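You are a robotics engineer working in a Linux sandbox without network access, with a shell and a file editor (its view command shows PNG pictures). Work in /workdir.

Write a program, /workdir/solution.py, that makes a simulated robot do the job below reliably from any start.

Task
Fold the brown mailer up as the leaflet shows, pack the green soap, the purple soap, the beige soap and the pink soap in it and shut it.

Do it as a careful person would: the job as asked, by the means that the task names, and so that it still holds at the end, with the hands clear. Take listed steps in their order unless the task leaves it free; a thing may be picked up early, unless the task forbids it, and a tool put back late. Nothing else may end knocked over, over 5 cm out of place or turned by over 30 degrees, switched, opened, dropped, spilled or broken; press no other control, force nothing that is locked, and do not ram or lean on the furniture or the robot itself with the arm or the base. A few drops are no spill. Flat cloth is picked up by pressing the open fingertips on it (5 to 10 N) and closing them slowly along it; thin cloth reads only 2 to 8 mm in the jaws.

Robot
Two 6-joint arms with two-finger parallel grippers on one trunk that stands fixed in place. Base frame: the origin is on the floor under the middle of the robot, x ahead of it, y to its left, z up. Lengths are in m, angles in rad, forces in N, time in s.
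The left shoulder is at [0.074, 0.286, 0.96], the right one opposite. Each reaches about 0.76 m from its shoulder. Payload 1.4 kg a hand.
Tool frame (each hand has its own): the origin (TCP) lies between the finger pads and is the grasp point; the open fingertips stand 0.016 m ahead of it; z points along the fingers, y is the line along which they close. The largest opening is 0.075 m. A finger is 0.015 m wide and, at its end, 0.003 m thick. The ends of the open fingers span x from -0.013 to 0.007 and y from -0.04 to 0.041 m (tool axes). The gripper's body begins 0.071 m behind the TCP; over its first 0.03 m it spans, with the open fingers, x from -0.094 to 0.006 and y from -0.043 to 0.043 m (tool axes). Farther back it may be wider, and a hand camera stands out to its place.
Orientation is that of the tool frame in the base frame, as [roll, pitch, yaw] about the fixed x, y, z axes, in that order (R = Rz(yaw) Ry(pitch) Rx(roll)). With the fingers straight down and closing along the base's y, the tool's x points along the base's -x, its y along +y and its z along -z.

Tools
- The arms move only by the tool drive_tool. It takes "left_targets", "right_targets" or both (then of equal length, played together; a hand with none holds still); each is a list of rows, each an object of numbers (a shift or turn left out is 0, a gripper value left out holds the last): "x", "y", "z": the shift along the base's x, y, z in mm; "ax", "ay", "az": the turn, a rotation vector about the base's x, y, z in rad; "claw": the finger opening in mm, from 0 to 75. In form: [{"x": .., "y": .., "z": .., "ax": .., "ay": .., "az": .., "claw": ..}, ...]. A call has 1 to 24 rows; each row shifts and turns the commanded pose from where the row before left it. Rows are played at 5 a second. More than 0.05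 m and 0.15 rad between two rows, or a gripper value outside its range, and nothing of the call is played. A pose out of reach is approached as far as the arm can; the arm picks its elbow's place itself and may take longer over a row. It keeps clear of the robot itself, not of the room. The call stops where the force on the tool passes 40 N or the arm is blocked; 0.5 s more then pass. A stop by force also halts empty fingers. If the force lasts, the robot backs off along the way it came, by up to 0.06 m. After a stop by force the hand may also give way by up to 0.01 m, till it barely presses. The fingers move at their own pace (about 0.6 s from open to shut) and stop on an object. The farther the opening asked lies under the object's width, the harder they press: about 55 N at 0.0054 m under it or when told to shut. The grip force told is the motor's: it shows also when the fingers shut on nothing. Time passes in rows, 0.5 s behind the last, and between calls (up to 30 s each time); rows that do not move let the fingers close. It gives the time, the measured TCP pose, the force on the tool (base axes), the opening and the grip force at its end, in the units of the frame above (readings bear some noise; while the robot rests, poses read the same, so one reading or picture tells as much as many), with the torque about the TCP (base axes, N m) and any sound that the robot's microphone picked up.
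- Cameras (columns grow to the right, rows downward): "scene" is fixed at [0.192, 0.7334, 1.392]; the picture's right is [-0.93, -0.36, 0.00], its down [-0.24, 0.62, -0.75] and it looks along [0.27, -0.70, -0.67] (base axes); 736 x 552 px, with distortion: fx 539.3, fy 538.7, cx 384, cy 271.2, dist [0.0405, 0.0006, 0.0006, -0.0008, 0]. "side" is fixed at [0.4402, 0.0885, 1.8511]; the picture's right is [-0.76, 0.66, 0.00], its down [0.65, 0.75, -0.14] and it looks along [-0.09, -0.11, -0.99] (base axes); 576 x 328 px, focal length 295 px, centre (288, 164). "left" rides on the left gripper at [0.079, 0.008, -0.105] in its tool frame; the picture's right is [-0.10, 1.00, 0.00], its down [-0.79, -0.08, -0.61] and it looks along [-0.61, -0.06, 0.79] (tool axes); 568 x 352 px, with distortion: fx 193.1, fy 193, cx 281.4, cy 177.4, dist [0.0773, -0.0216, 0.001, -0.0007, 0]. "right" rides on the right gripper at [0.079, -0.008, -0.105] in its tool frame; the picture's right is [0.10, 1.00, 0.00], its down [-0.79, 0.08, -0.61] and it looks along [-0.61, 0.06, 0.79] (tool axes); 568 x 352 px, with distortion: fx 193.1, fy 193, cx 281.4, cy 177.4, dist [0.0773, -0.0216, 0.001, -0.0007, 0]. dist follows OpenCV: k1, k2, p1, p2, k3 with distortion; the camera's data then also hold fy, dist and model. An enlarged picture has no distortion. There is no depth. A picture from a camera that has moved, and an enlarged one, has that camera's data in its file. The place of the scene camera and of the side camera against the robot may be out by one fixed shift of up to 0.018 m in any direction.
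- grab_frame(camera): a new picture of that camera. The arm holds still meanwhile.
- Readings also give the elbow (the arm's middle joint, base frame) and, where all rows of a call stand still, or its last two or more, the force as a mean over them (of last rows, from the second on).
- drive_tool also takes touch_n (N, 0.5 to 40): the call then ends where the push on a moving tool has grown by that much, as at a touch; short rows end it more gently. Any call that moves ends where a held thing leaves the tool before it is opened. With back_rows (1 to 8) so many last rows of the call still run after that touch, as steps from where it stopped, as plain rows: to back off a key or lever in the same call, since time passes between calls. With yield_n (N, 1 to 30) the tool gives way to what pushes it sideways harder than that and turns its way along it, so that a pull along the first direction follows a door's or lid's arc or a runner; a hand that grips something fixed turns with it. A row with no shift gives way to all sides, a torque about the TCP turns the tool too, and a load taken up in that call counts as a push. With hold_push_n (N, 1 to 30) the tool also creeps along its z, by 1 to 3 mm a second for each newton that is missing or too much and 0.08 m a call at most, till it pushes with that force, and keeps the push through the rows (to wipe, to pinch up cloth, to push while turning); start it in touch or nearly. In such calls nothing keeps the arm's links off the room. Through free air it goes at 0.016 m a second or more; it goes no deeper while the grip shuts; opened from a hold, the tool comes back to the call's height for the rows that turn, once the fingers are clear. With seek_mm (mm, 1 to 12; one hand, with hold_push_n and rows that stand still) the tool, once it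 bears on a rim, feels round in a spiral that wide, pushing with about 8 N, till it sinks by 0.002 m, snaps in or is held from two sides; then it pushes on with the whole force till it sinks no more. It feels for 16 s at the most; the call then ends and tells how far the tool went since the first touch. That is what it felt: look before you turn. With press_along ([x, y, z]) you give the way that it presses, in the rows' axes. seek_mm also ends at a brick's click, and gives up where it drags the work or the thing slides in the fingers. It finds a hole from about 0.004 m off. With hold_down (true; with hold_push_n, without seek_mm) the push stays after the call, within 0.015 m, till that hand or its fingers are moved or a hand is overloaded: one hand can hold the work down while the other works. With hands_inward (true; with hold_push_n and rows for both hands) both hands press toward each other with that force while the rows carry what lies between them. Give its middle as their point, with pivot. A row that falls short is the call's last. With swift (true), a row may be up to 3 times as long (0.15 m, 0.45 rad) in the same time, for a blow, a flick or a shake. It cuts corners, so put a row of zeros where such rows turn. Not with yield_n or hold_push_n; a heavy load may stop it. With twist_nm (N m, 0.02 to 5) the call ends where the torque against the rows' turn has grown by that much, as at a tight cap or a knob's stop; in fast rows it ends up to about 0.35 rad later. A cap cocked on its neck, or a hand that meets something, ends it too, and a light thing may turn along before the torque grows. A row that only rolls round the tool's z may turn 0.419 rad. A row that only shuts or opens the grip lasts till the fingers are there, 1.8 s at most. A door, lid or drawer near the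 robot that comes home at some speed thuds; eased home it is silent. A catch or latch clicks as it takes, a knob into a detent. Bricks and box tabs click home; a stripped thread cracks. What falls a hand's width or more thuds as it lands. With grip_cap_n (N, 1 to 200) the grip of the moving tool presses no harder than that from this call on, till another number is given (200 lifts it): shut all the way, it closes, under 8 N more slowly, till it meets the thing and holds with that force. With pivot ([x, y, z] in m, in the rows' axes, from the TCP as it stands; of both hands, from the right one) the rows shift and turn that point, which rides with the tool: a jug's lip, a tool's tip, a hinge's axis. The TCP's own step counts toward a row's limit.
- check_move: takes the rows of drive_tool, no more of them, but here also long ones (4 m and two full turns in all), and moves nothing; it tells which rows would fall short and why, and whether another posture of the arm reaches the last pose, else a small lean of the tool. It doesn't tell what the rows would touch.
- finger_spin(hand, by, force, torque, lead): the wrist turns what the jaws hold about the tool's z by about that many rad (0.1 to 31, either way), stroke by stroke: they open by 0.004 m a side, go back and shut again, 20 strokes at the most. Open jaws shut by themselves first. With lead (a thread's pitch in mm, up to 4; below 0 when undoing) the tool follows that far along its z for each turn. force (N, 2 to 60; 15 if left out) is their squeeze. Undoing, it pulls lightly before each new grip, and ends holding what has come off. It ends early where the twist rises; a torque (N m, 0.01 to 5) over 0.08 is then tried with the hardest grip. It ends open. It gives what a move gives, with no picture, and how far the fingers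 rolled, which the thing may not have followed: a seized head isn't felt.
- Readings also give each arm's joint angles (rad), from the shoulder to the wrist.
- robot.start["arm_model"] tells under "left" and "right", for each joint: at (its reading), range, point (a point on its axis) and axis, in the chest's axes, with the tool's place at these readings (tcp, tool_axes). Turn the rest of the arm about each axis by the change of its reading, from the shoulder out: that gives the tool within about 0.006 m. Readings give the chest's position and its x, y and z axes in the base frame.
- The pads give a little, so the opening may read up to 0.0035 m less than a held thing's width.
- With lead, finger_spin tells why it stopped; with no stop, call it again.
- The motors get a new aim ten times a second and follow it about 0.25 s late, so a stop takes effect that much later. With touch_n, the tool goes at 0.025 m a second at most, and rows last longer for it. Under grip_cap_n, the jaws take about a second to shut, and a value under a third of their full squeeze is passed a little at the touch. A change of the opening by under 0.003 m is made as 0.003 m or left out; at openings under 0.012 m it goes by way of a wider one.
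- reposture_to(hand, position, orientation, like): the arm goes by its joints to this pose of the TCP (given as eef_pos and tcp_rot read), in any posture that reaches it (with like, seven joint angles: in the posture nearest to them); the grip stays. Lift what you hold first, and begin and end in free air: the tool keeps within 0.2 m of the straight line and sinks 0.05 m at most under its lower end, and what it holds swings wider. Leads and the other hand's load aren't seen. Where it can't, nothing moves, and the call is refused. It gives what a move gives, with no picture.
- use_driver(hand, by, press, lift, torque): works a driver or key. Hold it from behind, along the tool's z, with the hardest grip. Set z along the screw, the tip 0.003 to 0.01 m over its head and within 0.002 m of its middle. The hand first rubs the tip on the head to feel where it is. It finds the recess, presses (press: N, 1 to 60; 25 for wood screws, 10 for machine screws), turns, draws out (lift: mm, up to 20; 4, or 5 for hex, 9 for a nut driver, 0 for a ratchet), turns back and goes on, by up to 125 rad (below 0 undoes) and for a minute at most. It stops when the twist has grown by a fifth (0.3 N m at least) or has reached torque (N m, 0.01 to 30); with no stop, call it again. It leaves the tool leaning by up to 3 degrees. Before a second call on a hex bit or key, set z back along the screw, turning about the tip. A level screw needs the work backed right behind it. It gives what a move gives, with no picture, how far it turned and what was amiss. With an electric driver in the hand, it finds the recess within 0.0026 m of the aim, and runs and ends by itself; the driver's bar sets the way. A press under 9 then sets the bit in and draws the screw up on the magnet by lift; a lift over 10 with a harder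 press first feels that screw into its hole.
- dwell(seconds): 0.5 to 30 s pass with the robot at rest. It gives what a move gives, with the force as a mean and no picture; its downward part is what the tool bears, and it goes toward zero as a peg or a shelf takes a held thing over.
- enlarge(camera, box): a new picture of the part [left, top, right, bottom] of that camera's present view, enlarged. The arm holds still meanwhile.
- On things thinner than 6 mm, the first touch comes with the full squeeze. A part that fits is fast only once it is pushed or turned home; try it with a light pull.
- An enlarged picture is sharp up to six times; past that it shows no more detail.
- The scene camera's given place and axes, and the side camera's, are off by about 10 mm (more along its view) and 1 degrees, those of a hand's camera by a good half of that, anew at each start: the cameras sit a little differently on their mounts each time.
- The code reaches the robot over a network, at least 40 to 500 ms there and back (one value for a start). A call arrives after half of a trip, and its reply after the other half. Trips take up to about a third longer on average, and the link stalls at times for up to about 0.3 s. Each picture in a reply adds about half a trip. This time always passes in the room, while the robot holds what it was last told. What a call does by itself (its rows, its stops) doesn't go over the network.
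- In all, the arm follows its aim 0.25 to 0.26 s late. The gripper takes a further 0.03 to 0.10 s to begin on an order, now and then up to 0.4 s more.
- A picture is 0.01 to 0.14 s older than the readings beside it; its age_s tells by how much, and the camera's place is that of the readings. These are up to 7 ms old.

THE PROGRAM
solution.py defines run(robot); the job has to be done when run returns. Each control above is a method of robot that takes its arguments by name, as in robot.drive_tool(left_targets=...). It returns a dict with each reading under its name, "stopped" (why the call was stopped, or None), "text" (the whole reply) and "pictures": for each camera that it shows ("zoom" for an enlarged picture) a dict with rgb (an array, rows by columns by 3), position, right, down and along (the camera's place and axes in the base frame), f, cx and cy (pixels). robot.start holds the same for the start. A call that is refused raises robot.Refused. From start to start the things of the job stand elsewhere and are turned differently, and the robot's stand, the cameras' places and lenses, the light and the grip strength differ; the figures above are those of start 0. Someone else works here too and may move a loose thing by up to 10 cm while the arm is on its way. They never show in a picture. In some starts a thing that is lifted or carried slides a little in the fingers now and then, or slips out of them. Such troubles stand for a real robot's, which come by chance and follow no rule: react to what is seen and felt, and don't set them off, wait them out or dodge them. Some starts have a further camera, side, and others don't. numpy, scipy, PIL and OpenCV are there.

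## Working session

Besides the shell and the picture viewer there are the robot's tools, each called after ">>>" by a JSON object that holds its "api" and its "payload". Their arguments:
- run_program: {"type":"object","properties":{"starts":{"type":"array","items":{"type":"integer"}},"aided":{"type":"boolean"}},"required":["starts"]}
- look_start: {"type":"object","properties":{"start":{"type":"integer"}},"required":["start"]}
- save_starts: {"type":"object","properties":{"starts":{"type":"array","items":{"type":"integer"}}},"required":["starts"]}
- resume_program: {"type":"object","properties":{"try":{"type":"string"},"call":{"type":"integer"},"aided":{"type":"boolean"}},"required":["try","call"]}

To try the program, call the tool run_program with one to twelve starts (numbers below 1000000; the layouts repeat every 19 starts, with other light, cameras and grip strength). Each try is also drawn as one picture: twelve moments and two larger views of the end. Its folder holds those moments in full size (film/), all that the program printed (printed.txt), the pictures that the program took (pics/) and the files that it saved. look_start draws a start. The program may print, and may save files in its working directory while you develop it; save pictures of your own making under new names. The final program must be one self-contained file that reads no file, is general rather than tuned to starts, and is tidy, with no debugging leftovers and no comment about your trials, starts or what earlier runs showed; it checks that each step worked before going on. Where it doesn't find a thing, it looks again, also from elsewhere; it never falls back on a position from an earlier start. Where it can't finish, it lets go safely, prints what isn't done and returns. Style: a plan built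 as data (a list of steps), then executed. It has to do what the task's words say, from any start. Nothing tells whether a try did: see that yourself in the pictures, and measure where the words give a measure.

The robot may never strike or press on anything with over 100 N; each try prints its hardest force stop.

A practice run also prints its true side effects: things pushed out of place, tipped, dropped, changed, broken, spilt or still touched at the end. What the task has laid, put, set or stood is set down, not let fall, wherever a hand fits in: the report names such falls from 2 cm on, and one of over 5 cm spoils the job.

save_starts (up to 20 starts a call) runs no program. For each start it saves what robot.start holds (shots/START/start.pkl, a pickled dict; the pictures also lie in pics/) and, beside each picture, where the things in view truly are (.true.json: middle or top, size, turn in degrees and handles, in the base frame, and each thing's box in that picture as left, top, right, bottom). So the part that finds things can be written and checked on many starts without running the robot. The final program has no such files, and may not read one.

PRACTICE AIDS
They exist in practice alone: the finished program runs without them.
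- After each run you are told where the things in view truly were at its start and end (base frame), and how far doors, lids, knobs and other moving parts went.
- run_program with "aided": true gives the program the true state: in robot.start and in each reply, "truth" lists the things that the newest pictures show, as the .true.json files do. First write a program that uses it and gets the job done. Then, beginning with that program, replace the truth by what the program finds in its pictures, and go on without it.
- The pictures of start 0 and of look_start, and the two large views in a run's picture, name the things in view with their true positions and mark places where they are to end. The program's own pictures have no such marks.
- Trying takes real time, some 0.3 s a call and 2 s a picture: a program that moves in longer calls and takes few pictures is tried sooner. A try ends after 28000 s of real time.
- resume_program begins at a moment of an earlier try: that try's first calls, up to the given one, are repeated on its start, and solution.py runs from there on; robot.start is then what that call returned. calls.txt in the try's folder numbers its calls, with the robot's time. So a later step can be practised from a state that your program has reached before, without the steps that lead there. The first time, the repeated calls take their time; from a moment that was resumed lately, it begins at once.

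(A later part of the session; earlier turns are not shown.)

```bash
cd /workdir && grep -l "squeezed" runs/*/log.txt runs/*/printed.txt | tail -8; f=$(grep -l "squeezed" runs/05*/log.txt runs/05*/printed.txt | tail -1); grep -h "roll\|squeez\|eased\|twisted\|!!" $f | cut -c1-140 | head -40; sed -n 1,60p runs/055*/printed.txt | cut -c1-140
```

```text
runs/070_start13/log.txt
runs/045_start11/printed.txt
runs/052_start11/printed.txt
== 2 c496 t758 real69 cpu4 roll2 left
  c514 probe roll tip[-111.7  -17.4   91.1] z[ 0.2  5.1 -8.6] w60.2 g0 F[ 0.3 -1.4  1.3] lfe=77~1(90) low=46~1(90) lwtT=4~11(6) liw=2~11(4)
  c516 probe roll tip[-74.  -19.5  54.5] z[ 0.2  5.  -8.7] w60.2 g0 F[ 2.1  1.9 -7.4] lbe=73~1(90) lwtT=4~11(81) liw=2~11(12)
  c518 probe roll tip[-69.5 -17.6  30.5] z[ 0.1  5.  -8.6] w29.4 g1 F[ 2.7  2.6 -9.4] lwtT=4~11(101) liw=2~11(37) M(405, 51, 742, -93, 1) es
  c520 probe roll tip[-73.4 -20.6  19.4] z[ 0.   5.  -8.6] w20.7 g3 F[  1.1   2.2 -13.8] fw=85~0(86) liw=2~11(59) M(405, 51, 741, -93, 0) es
  c523 probe squeezed tip[-81.4 -20.   19.5] z[ 0.1  5.  -8.6] w7.0 g48 F[-0.1 -1.2  4.5] lwtT=4~11(71) liw=2~11(109)
  c526 probe eased tip[-85.6 -21.7  18.4] z[-0.1  5.  -8.7] w12.6 g3 F[-6.3 -3.2  2.7] lwtT=4~11(78) liw=2~11(102) M(405, 52, 742, -92, 0) e
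  c529 probe squeezed tip[-83.9 -23.   18.3] z[ 0.   5.  -8.7] w7.3 g47 F[-0.5 -3.7  8.6] M(404, 54, 742, -92, 0) est[410.   55.8 -92.2]
  c532 probe eased tip[-88.7 -25.4  17.1] z[-0.2  4.9 -8.7] w12.9 g3 F[-7.7 -2.7 -0.2] lwtT=4~11(82) liw=2~11(98) M(403, 55, 742, -91, 0) es
  c535 probe squeezed tip[-86.4 -25.6  17.5] z[-0.1  4.9 -8.7] w7.3 g40 F[ 0.5 -1.3  7.1] M(404, 56, 742, -92, 1) est[410.   55.8 -92.2]
   !! c537 heard: click, click
  c538 probe eased tip[-94.3 -31.1  10.8] z[-0.4  4.7 -8.8] w13.2 g4 F[-9.8 -0.9 -8.5] lwtT=4~11(84) M(400, 62, 742, -90, 1) est[410.   55.8
== 5 c547 t0 real0 cpu2 lockwalls
  c552 survey 0.97 d7.1 fw=90 bw=90 tf=-3(0) rbe=90(90) rfe=90(90) row=90(90) rwtT=84(83) riw=96(96) lbe=90 lfe=90 low=90 lwtT=84(84) liw=96
== 6 c552 t840 real14 cpu3 wing right 150
  c552 arrive l s2.9 z[ 6  0 -8] x[8 0 6]
  c554 look l 0.97 d1.4
  c560 arrive r s3.9 z[-7  7 -3] x[-1 -5 -9]
  c562 look r 0.35 d0.5 tf=-3(3) M(395, 56, 745, -91, 4) est[406.   58.7 -91.3]
  c568 probe 25 miss[ 0.9 -2.9  0.1] holder[ 2.7 -0.1 -0. ] tip[113.7  53.8 117.4] z[-6.6  6.8 -3.2] w0.0 g44 F[-9.4  4.  -3.8] lid=0(3) rwg
  c572 probe 50 miss[-1.7  0.4 -1.2] holder[ 3.9  0.1 -0. ] tip[100.   38.1 116.4] z[-6.7  6.7 -3.2] w0.0 g44 F[-1.9  0.7 -1.1] lid=0(-2) tf
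  c576 probe 75 miss[-1.8  1.1 -2. ] holder[ 4.2  0.1 -0. ] tip[ 87.4  30.1 115.9] z[-6.7  6.7 -3.1] w0.0 g44 F[ 4.4 -3.5  2.9] rwg=0(82) M(
  c580 probe 100 miss[-1.2  6.   4.2] holder[ 5.8  0.1 -0. ] tip[ 67.9  28.5 121.4] z[-6.8  6.7 -2.9] w0.0 g44 F[ 3.1 -1.7  1.3] lid=0(2) rw
  c584 probe 125 miss[2.5 5.5 9.6] holder[ 7.   0.2 -0. ] tip[ 56.2  38.  126.4] z[-6.8  6.8 -2.8] w0.0 g44 F[-1.2  2.8 -3.2] rwg=0(134) M(3
  c588 probe 150 miss[6.5 1.5 6.1] holder[10.3  0.2 -0. ] tip[ 50.6  53.4 122.4] z[-6.7  6.8 -3. ] w0.0 g44 F[ 4.2 -4.   1.6] lid=0(5) tf=-3
  c598 survey 0.98 d11.3 lid=-1(-0) tf=0(-0) rwg=90(90) M(392, 58, 741, -92, 0) est[396.7  59.3 -92.2]
== 7 c598 t904 real148 cpu5 wing left 150
  c598 arrive r s2.8 z[-6  0 -8] x[ 8  0 -6]
  c600 look r 0.71 d1.1
  c605 arrive l s4.0 z[ 6  6 -5] x[ 8 -5  3]
  c607 look l 0.83 d3.0
  c614 probe 25 miss[-1.3  0.9 -1.7] holder[-0.9  0.1 -0. ] tip[-114.1   52.1  113.9] z[ 6.1  6.1 -5.1] w0.0 g44 F[5.2 1.8 0.5] lwg=0(26) M(
  c618 probe 50 miss[-1.5 -0.3 -1.6] holder[-1.5  0.1 -0. ] tip[-102.1   35.8  114.1] z[ 6.1  6.1 -5. ] w0.0 g44 F[2.1 1.4 0.8] lwg=0(54)
  c622 probe 75 miss[ 0.3 -2.9  1.2] holder[-1.7  0.1 -0. ] tip[-89.8  29.  116.8] z[ 6.1  6.2 -5. ] w0.0 g44 F[0.8 1.1 0.1] lwg=0(78)
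  c626 probe 100 miss[-0.7 -0.4 -0.7] holder[-1.9  0.  -0. ] tip[-77.9  24.4 115.3] z[ 6.1  6.1 -5. ] w0.0 g44 F[-1.4 -1.6  1. ] lwg=0(99)
  c630 probe 125 miss[-3.3 -4.7  0.7] holder[-1.9 -0.1 -0. ] tip[-58.9  25.3 116.7] z[ 6.2  6.  -5. ] w0.0 g44 F[-3.4 -3.6  2.2] lwg=0(126)
  c634 probe 150 miss[ 9.4 -0.6  7.6] holder[ 3.  -0.6 -0. ] tip[-52.6  51.9 123.2] z[ 6.1  6.3 -4.8] w0.0 g44 F[ 1.   0.2 -1.2] lid=-1(3) t
  c645 survey 0.97 d5.1 lid=-0(-0) tf=2(-0) lwg=95(94) M(394, 60, 741, -92, 0) est[399.   61.2 -91.7]
== 8 c645 t970 real274 cpu7 flap
  c645 arrive r s1.4 z[-5  0 -9] x[ 9  0 -5]
  c647 look r 0.97 d0.6
  c653 probe twisted tip[ 38.9 -55.8 119.4] z[-4.6  8.4 -2.9] w1.7 g57 F[ 1.6 -1.6 -2.3] lid=-0(54) tf=2(16) M(392, 64, 741, -92, 0) est[399
  c661 survey 0.99 d10.2 lid=28(26) tf=29(30) M(402, 63, 741, -92, 0) est[406.3  64.9 -91.2]
== 9 c661 t1007 real328 cpu9 tuck
  c661 arrive l s3.6 z[ 6  0 -8] x[-3 -9 -2]
  c663 look l 0.73 d2.9
  c667 probe held tip[-21.8  63.2  33. ] z[ 5.9 -0.1 -8.1] w0.0 g44 F[ 0.7  0.6 -0.9] M(400, 63, 741, -91, 0) est[409.9  63.9 -89.3]
  c667 arrive r s4.0 z[-5  5 -7] x[ 8  2 -5]
  c670 look r 0.94 d6.7
  c677 probe [50. 52.] miss[ 1.1  0.  -1.2] holder[-0.8 -0.5  0. ] tip[-20.6 -58.6 120.1] z[-5.3  5.2 -6.7] w0.0 g43 F[ 1.7 -3.1  1.7] lid=2
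  c681 probe [53. 75.] miss[-0.7  0.8 -0.9] holder[-0.5 -0.6  0. ] tip[-21.8 -60.2 102.8] z[-5.3  5.3 -6.7] w0.0 g43 F[ 0.5 -2.1 -0.3] lid=2
  c685 probe [53. 95.] miss[ 8.6 -3.3  3.6] holder[ 4.  -0.9  0. ] tip[-17.5 -41.1 100.1] z[-5.2  5.5 -6.6] w0.0 g43 F[-2.   2.  -5.6] lid=2
  c689 probe [ 55. 110.] miss[12.3 -3.4  6.1] holder[11.4 -0.1  0. ] tip[-17.  -22.   94.9] z[-5.2  5.6 -6.5] w0.0 g43 F[-0.7 -0.6 -1.2] M(4
  c693 probe [ 63. 110.] miss[2.2 1.5 1.5] holder[11.1 -0.3  0. ] tip[-22.6 -37.5  75.9] z[-5.2  5.3 -6.7] w0.0 g42 F[ 1.2 -3.3  1.1] lid=28
  c697 probe [ 70. 107.] miss[3.6 5.3 5.7] holder[10.7 -0.4  0. ] tip[-26.  -40.   67.5] z[-5.3  5.3 -6.6] w0.0 g43 F[-2.   0.9 -5.8] lid=28
  c700 probe off tip[-10.5 -53.7  88.2] z[-5.4  5.4 -6.5] w0.0 g42 F[ 4.  -4.   4.3] lid=28(63) M(353, 81, 741, -91, 0) est[403.   62.3 -90.
  c708 survey 0.94 d56.5 lid=50(48) tf=32 M(345, 79, 741, -92, 0) est[349.6  80.  -91.1]
== 10 c708 t1079 real442 cpu15 press_lid
  c708 arrive l s4.2 z[ 4 -2 -9] x[ 3 -9  3]
  c710 look l 0.96 d1.0 tf=30(30)
  c713 probe down tip[-22.1 -35.1  56.7] z[ 3.8 -1.6 -9.1] w0.0 g44 F[ 4.8 -1.1 -9.6] lid=50(87) tf=30(23) M(344, 79, 741, -91, 0) est[349.3
  c715 probe pressed tip[-22.8 -34.5  55.6] z[ 3.8 -1.5 -9.1] w0.0 g44 F[  4.   -1.3 -17.8] tf=30(18)
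  c720 survey 0.95 d10.4 lid=54 tf=24 M(333, 87, 741, -89, 0) est[337.7  88.1 -89.3]
== end c720 t1096 real468grep: runs/05*/log.txt: No such file or directory
```

```bash
cd /workdir && grep -h "roll\|squeez\|eased\|twisted\|!!" runs/045_start11/printed.txt | cut -c1-150 | head -30; grep -H "click" runs/*/printed.txt | cut -c1-90 | head -20
```

```text
  c430 probe twisted tip[-89.5  27.7  29.6] z[ 1.8  8.1 -5.6] w1.4 F[ -0.4   1.8 -13.6] bw=38~0(90) lbe=77~0(78) lfe=82~1(78) low=45~1(11) M(398, 57, 
== 15 c430 t671 real24 cpu1 roll1 right
  c435 probe roll tip[107.2 -14.   96.5] z[-0.3  5.2 -8.5] w59.9 F[-0.5 -0.8  0. ] row=44~1(90) rwtT=3~8(10) riw=1~9(6) M(398, 57, 741, -94, 0) est[40
  c437 probe roll tip[ 69.6 -18.1  55.5] z[-0.3  5.1 -8.6] w59.9 F[-1.9  0.6 -5.4] rbe=76~0(90) rfe=85~1(90) rwtT=3~8(81) riw=1~9(11) lbe=77~8(80) M(3
  c439 probe roll tip[ 63.7 -19.4  40.8] z[-0.3  5.  -8.6] w40.3 F[-2.6  1.5 -5. ] rfe=85~1(93) rwtT=3~8(99) riw=1~9(14) M(396, 59, 741, -95, 0) est[4
  c441 probe roll tip[ 68.9 -18.8  38. ] z[-0.1  5.1 -8.6] w28.3 F[ -3.    3.4 -10.3] rwtT=3~8(101) riw=1~9(30)
  c444 probe squeezed tip[ 75.4 -18.2  34.8] z[-0.2  5.1 -8.6] w14.8 F[-3.3  1.  -2.4] rfe=85~1(90) rwtT=3~8(98) riw=1~9(62) M(397, 60, 741, -95, 0) e
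runs/050_start11/printed.txt:   !! c484 heard: click, click
runs/050_start11/printed.txt:   !! c484 heard: click, click
runs/051_start11/printed.txt:   !! c455 heard: click, click
runs/052_start11/printed.txt:   !! c537 heard: click, click
```

```bash
cd /workdir && for r in 050 051 049 048; do echo $r; grep -h "roll\|squeez\|eased\|twisted\|!!\|probe" runs/${r}_start11/printed.txt | cut -c1-135 | head -16; done
```

```text
050
  c471 probe relaxed tip[ 85.6 -28.8  11.8] z[ 0.   4.6 -8.9] w7.8 F[-0.1 -0.2  8.3] fw=85~0 bw=92~4 rbe=76~0 rfe=85~1(90) row=44~1(90)
  c473 probe open tip[ 77.8 -18.9  18.7] z[-0.1  4.9 -8.7] w29.7 F[ 0.1 -0.7  6.4] rwtT=3~8(76) riw=1~9(103) M(401, 54, 742, -92, 0) es
   !! c484 stopped: stopped in row 2 (right hand): the held thing left the tool; the commanded pose is now the measured one
   !! c484 heard: click, click
   !! c484 heard: click, click
    b.move(a,top(70),settle=2); b.look(a); b.move(a,top(64),settle=2); b.probe(a,'over')
051
  c454 probe lean tip[ 83.3 -19.6  16.5] z[ 0.   4.9 -8.7] w7.3 g40 F[ 6.8  0.2 -6.6] fw=85~0 bw=92~4 rbe=76~0 rfe=85~1(90) row=44~1(90
   !! c455 heard: click, click
  c456 probe w12 tip[ 86.4 -19.9  14. ] z[ 0.1  4.8 -8.7] w12.6 g3 F[ 6.5 -0.1 -5.9] rwtT=3~8(84) riw=1~9(97) M(399, 56, 741, -94, 0) e
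  c458 probe 8,12 tip[ 97.2 -26.5   5.4] z[ 0.3  4.7 -8.8] w12.6 g3 F[ 7.  -2.1 -5.7] fw=85~0(88) lbe=77~8(76) low=45~1(6) M(395, 46, 7
  c460 probe 8,17 tip[ 97.2 -26.7   5.6] z[ 0.3  4.6 -8.9] w12.9 g4 F[ 7.7 -4.6 -4.8]
  c462 probe 10,22 tip[ 98.7 -27.3   4.8] z[ 0.4  4.6 -8.9] w12.9 g4 F[  8.7  -3.3 -10.9]
  c464 probe shut tip[ 97.2 -26.9   4.7] z[ 0.3  4.6 -8.9] w7.0 g57 F[  8.8  -3.4 -10.5] M(395, 45, 741, -93, 0) est[407.8  55.8 -92.1]
  c467 probe open tip[ 83.4 -22.9  16. ] z[-0.1  4.8 -8.8] w30.2 g1 F[-0.9 -1.2  5.9] M(395, 45, 742, -93, 0) est[407.8  55.8 -92.1]
049
  c455 probe w6 tip[ 81.6 -20.7  16.5] z[-0.1  4.9 -8.7] w7.3 F[ 1.9 -1.4  6.7] fw=85~0 bw=92~4 rbe=76~0 rfe=85~1(90) row=44~1(90) rwtT
  c457 probe press tip[ 81.4 -20.3  16.7] z[-0.   4.8 -8.8] w7.3 F[ -0.2   0.  -14.9] M(399, 57, 741, -94, 0) est[407.8  55.8 -92.1]
  c461 probe w7 tip[ 82.7 -20.   15.8] z[-0.   4.8 -8.8] w7.3 F[-0.7 -0.5  2.3]
  c463 probe press tip[ 82.1 -20.   16.7] z[-0.1  4.8 -8.8] w7.3 F[-0.  -2.7 -6.8]
  c467 probe w8 tip[ 83.3 -19.9  15.6] z[-0.   4.8 -8.8] w12.3 F[ 0.  -1.2  6.4] riw=1~9(105) low=45~1(6) M(399, 56, 741, -93, 0) est[4
  c469 probe press tip[ 83.3 -33.2  10.3] z[-0.2  4.4 -9. ] w8.1 F[ 1.  -1.6 -5. ] riw=1~9(107) M(398, 55, 741, -94, 0) est[407.8  55.8
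  c472 probe open tip[ 77.9 -18.7  19.1] z[-0.1  4.9 -8.7] w30.0 F[ 0.1 -0.7  6.3] rwtT=3~8(76) riw=1~9(102) lbe=77~8(77) M(401, 54, 74
048
  c454 probe cap10 tip[ 81.9 -20.9  16.4] z[-0.1  4.9 -8.7] w7.3 F[ 1.9 -1.5  6.8] fw=85~0 bw=92~4 rbe=76~0 rfe=85~1(90) row=44~1(90) r
  c456 probe cap7 tip[ 81.6 -20.6  16.5] z[-0.1  4.9 -8.7] w7.3 F[ 1.8 -1.4  6.7]
  c458 probe cap5 tip[ 81.9 -20.4  16.7] z[-0.   4.9 -8.7] w7.3 F[ 1.8 -1.4  6.6]
  c460 probe cap3 tip[ 82.1 -20.3  16.8] z[-0.   4.9 -8.7] w7.3 F[ 1.7 -1.4  6.5]
  c463 probe press8 tip[ 81.9 -20.1  16.4] z[-0.   4.9 -8.7] w7.3 F[ -0.   -0.2 -10.1] M(399, 57, 741, -94, 0) est[407.8  55.8 -92.1]
  c465 probe press14 tip[ 81.3 -19.   17.7] z[-0.   4.9 -8.7] w7.3 F[ -1.1   1.6 -20.4]
  c467 probe light tip[ 83.  -19.6  15.9] z[-0.   4.8 -8.8] w7.3 F[-0.7 -0.6  0.3]
  c469 probe open tip[ 80.7 -21.2  15.3] z[-0.2  4.7 -8.8] w30.2 F[-0.2 -0.4  1.2] riw=1~9(90) low=45~1(6) M(399, 56, 741, -94, 0) est[
```

```bash
cd /workdir && cut -c1-220 runs/050_start11/printed.txt | head -30; ls runs/050_start11 | head -30; sed -n 466,486p runs/050_start11/calls.txt | tr '\n' ';'
```

```text
== 0 c469 t0 real0 cpu0 test
ght_ft_force: [-1.8, -2.5, -4.6]
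right_ft_torque: [0.03, 0.09, 0.01]
right_gripper_width: 0.0078
right_grasp_force: 4.1
right_joint angles: [0.784, 0.635, 0.0, 1.899, 0.311, 1.909, 0.742]
right_elbow: [0.1849, -0.1749, 1.1719]
right joints allow a turn about the tool's z of: [1.222, -2.793]
chest position: [-0.0, -0.0001, 0.96]
chest axes: [[1.0, 0.0, 0.0001], [0.0, 1.0, 0.0], [-0.0001, 0.0, 1.0]]
  c471 probe relaxed tip[ 85.6 -28.8  11.8] z[ 0.   4.6 -8.9] w7.8 F[-0.1 -0.2  8.3] fw=85~0 bw=92~4 rbe=76~0 rfe=85~1(90) row=44~1(90) rwtT=3~8(74) riw=1~9(106) lbe=77~8(78) lfe=82~1(77) low=45~1(5) liw=3~10(1) M(401, 5
0.0001, -0.0002, 0.96]
chest axes: [[1.0, 0.0, 0.0002], [0.0, 1.0, 0.0001], [-0.0002, -0.0001, 1.0]]
  c473 probe open tip[ 77.8 -18.9  18.7] z[-0.1  4.9 -8.7] w29.7 F[ 0.1 -0.7  6.4] rwtT=3~8(76) riw=1~9(103) M(401, 54, 742, -92, 0) est[407.8  55.8 -92.1]
  c476 look r 0.80/182 d2.5 tip[ 80.7 -41.9  53.6] F[ 0.7 -1.7  5.1] rbe=90~0 rfe=90~1(90) row=91~5(90) rwtT=80~11(77) riw=100~12(102) lbe=74~3(77) low=4~1(5) lwtT=2~9(1) M(401, 54, 741, -92, 0) est[407.7  54.  -91.6]
  c481 look r 0.51/166 d26.5 tip[ 81.3 -48.3  62.3] F[0.3 5.1 6.5] rwtT=80~11(73) riw=100~12(107) lbe=75~3(73) low=4~1(3) M(411, 48, 746, -86, 3) est[421.5  51.1 -84. ]
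   !! c484 stopped: stopped in row 2 (right hand): the held thing left the tool; the commanded pose is now the measured one
   !! c484 heard: click, click
   !! c484 heard: click, click
    [('l', array([446.5, 147.9, 774. ]), [-0.2, 0.9, 2.2]), ('r', array([455.5, -11.4, 823.5]), [0.7, -0.1, -0.7])]
Traceback (most recent call last):
  File "solution.py", line 1426, in run
    try: step[0](b, *step[1:])
  File "solution.py", line 1471, in test
    b.move(a,top(70),settle=2); b.look(a); b.move(a,top(64),settle=2); b.probe(a,'over')
  File "solution.py", line 625, in move
    self.settle(arm, settle, within)
  File "solution.py", line 630, in settle
    self.play(arm, [arm.correction()] * 2)
  File "solution.py", line 609, in play
c0471_right.pkl
c0473_right.pkl
c0476_right.pkl
c0481_right.pkl
calls.txt
film
film.png
g0476.pkl
pics
printed.txt
solution.py
state00.pkl
466 714.7 s drive_tool;467 714.9 s grab_frame;468 716.9 s drive_tool;469 717.1 s grab_frame;470 718.8 s drive_tool;471 719.0 s grab_frame;472 720.6 s drive_tool;473 720.8 s grab_frame;474 722.3 s drive_tool;475 724.0 s drive_tool;476 724.2 s grab_frame;477 726.7 s drive_tool;478 728.4 s drive_tool;479 729.5 s drive_tool;480 730.7 s drive_tool;481 730.9 s grab_frame;482 733.0 s drive_tool;483 734.1 s drive_tool;484 735.9 s drive_tool;485 736.8 s reposture_to;486 737.7 s reposture_to;
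```

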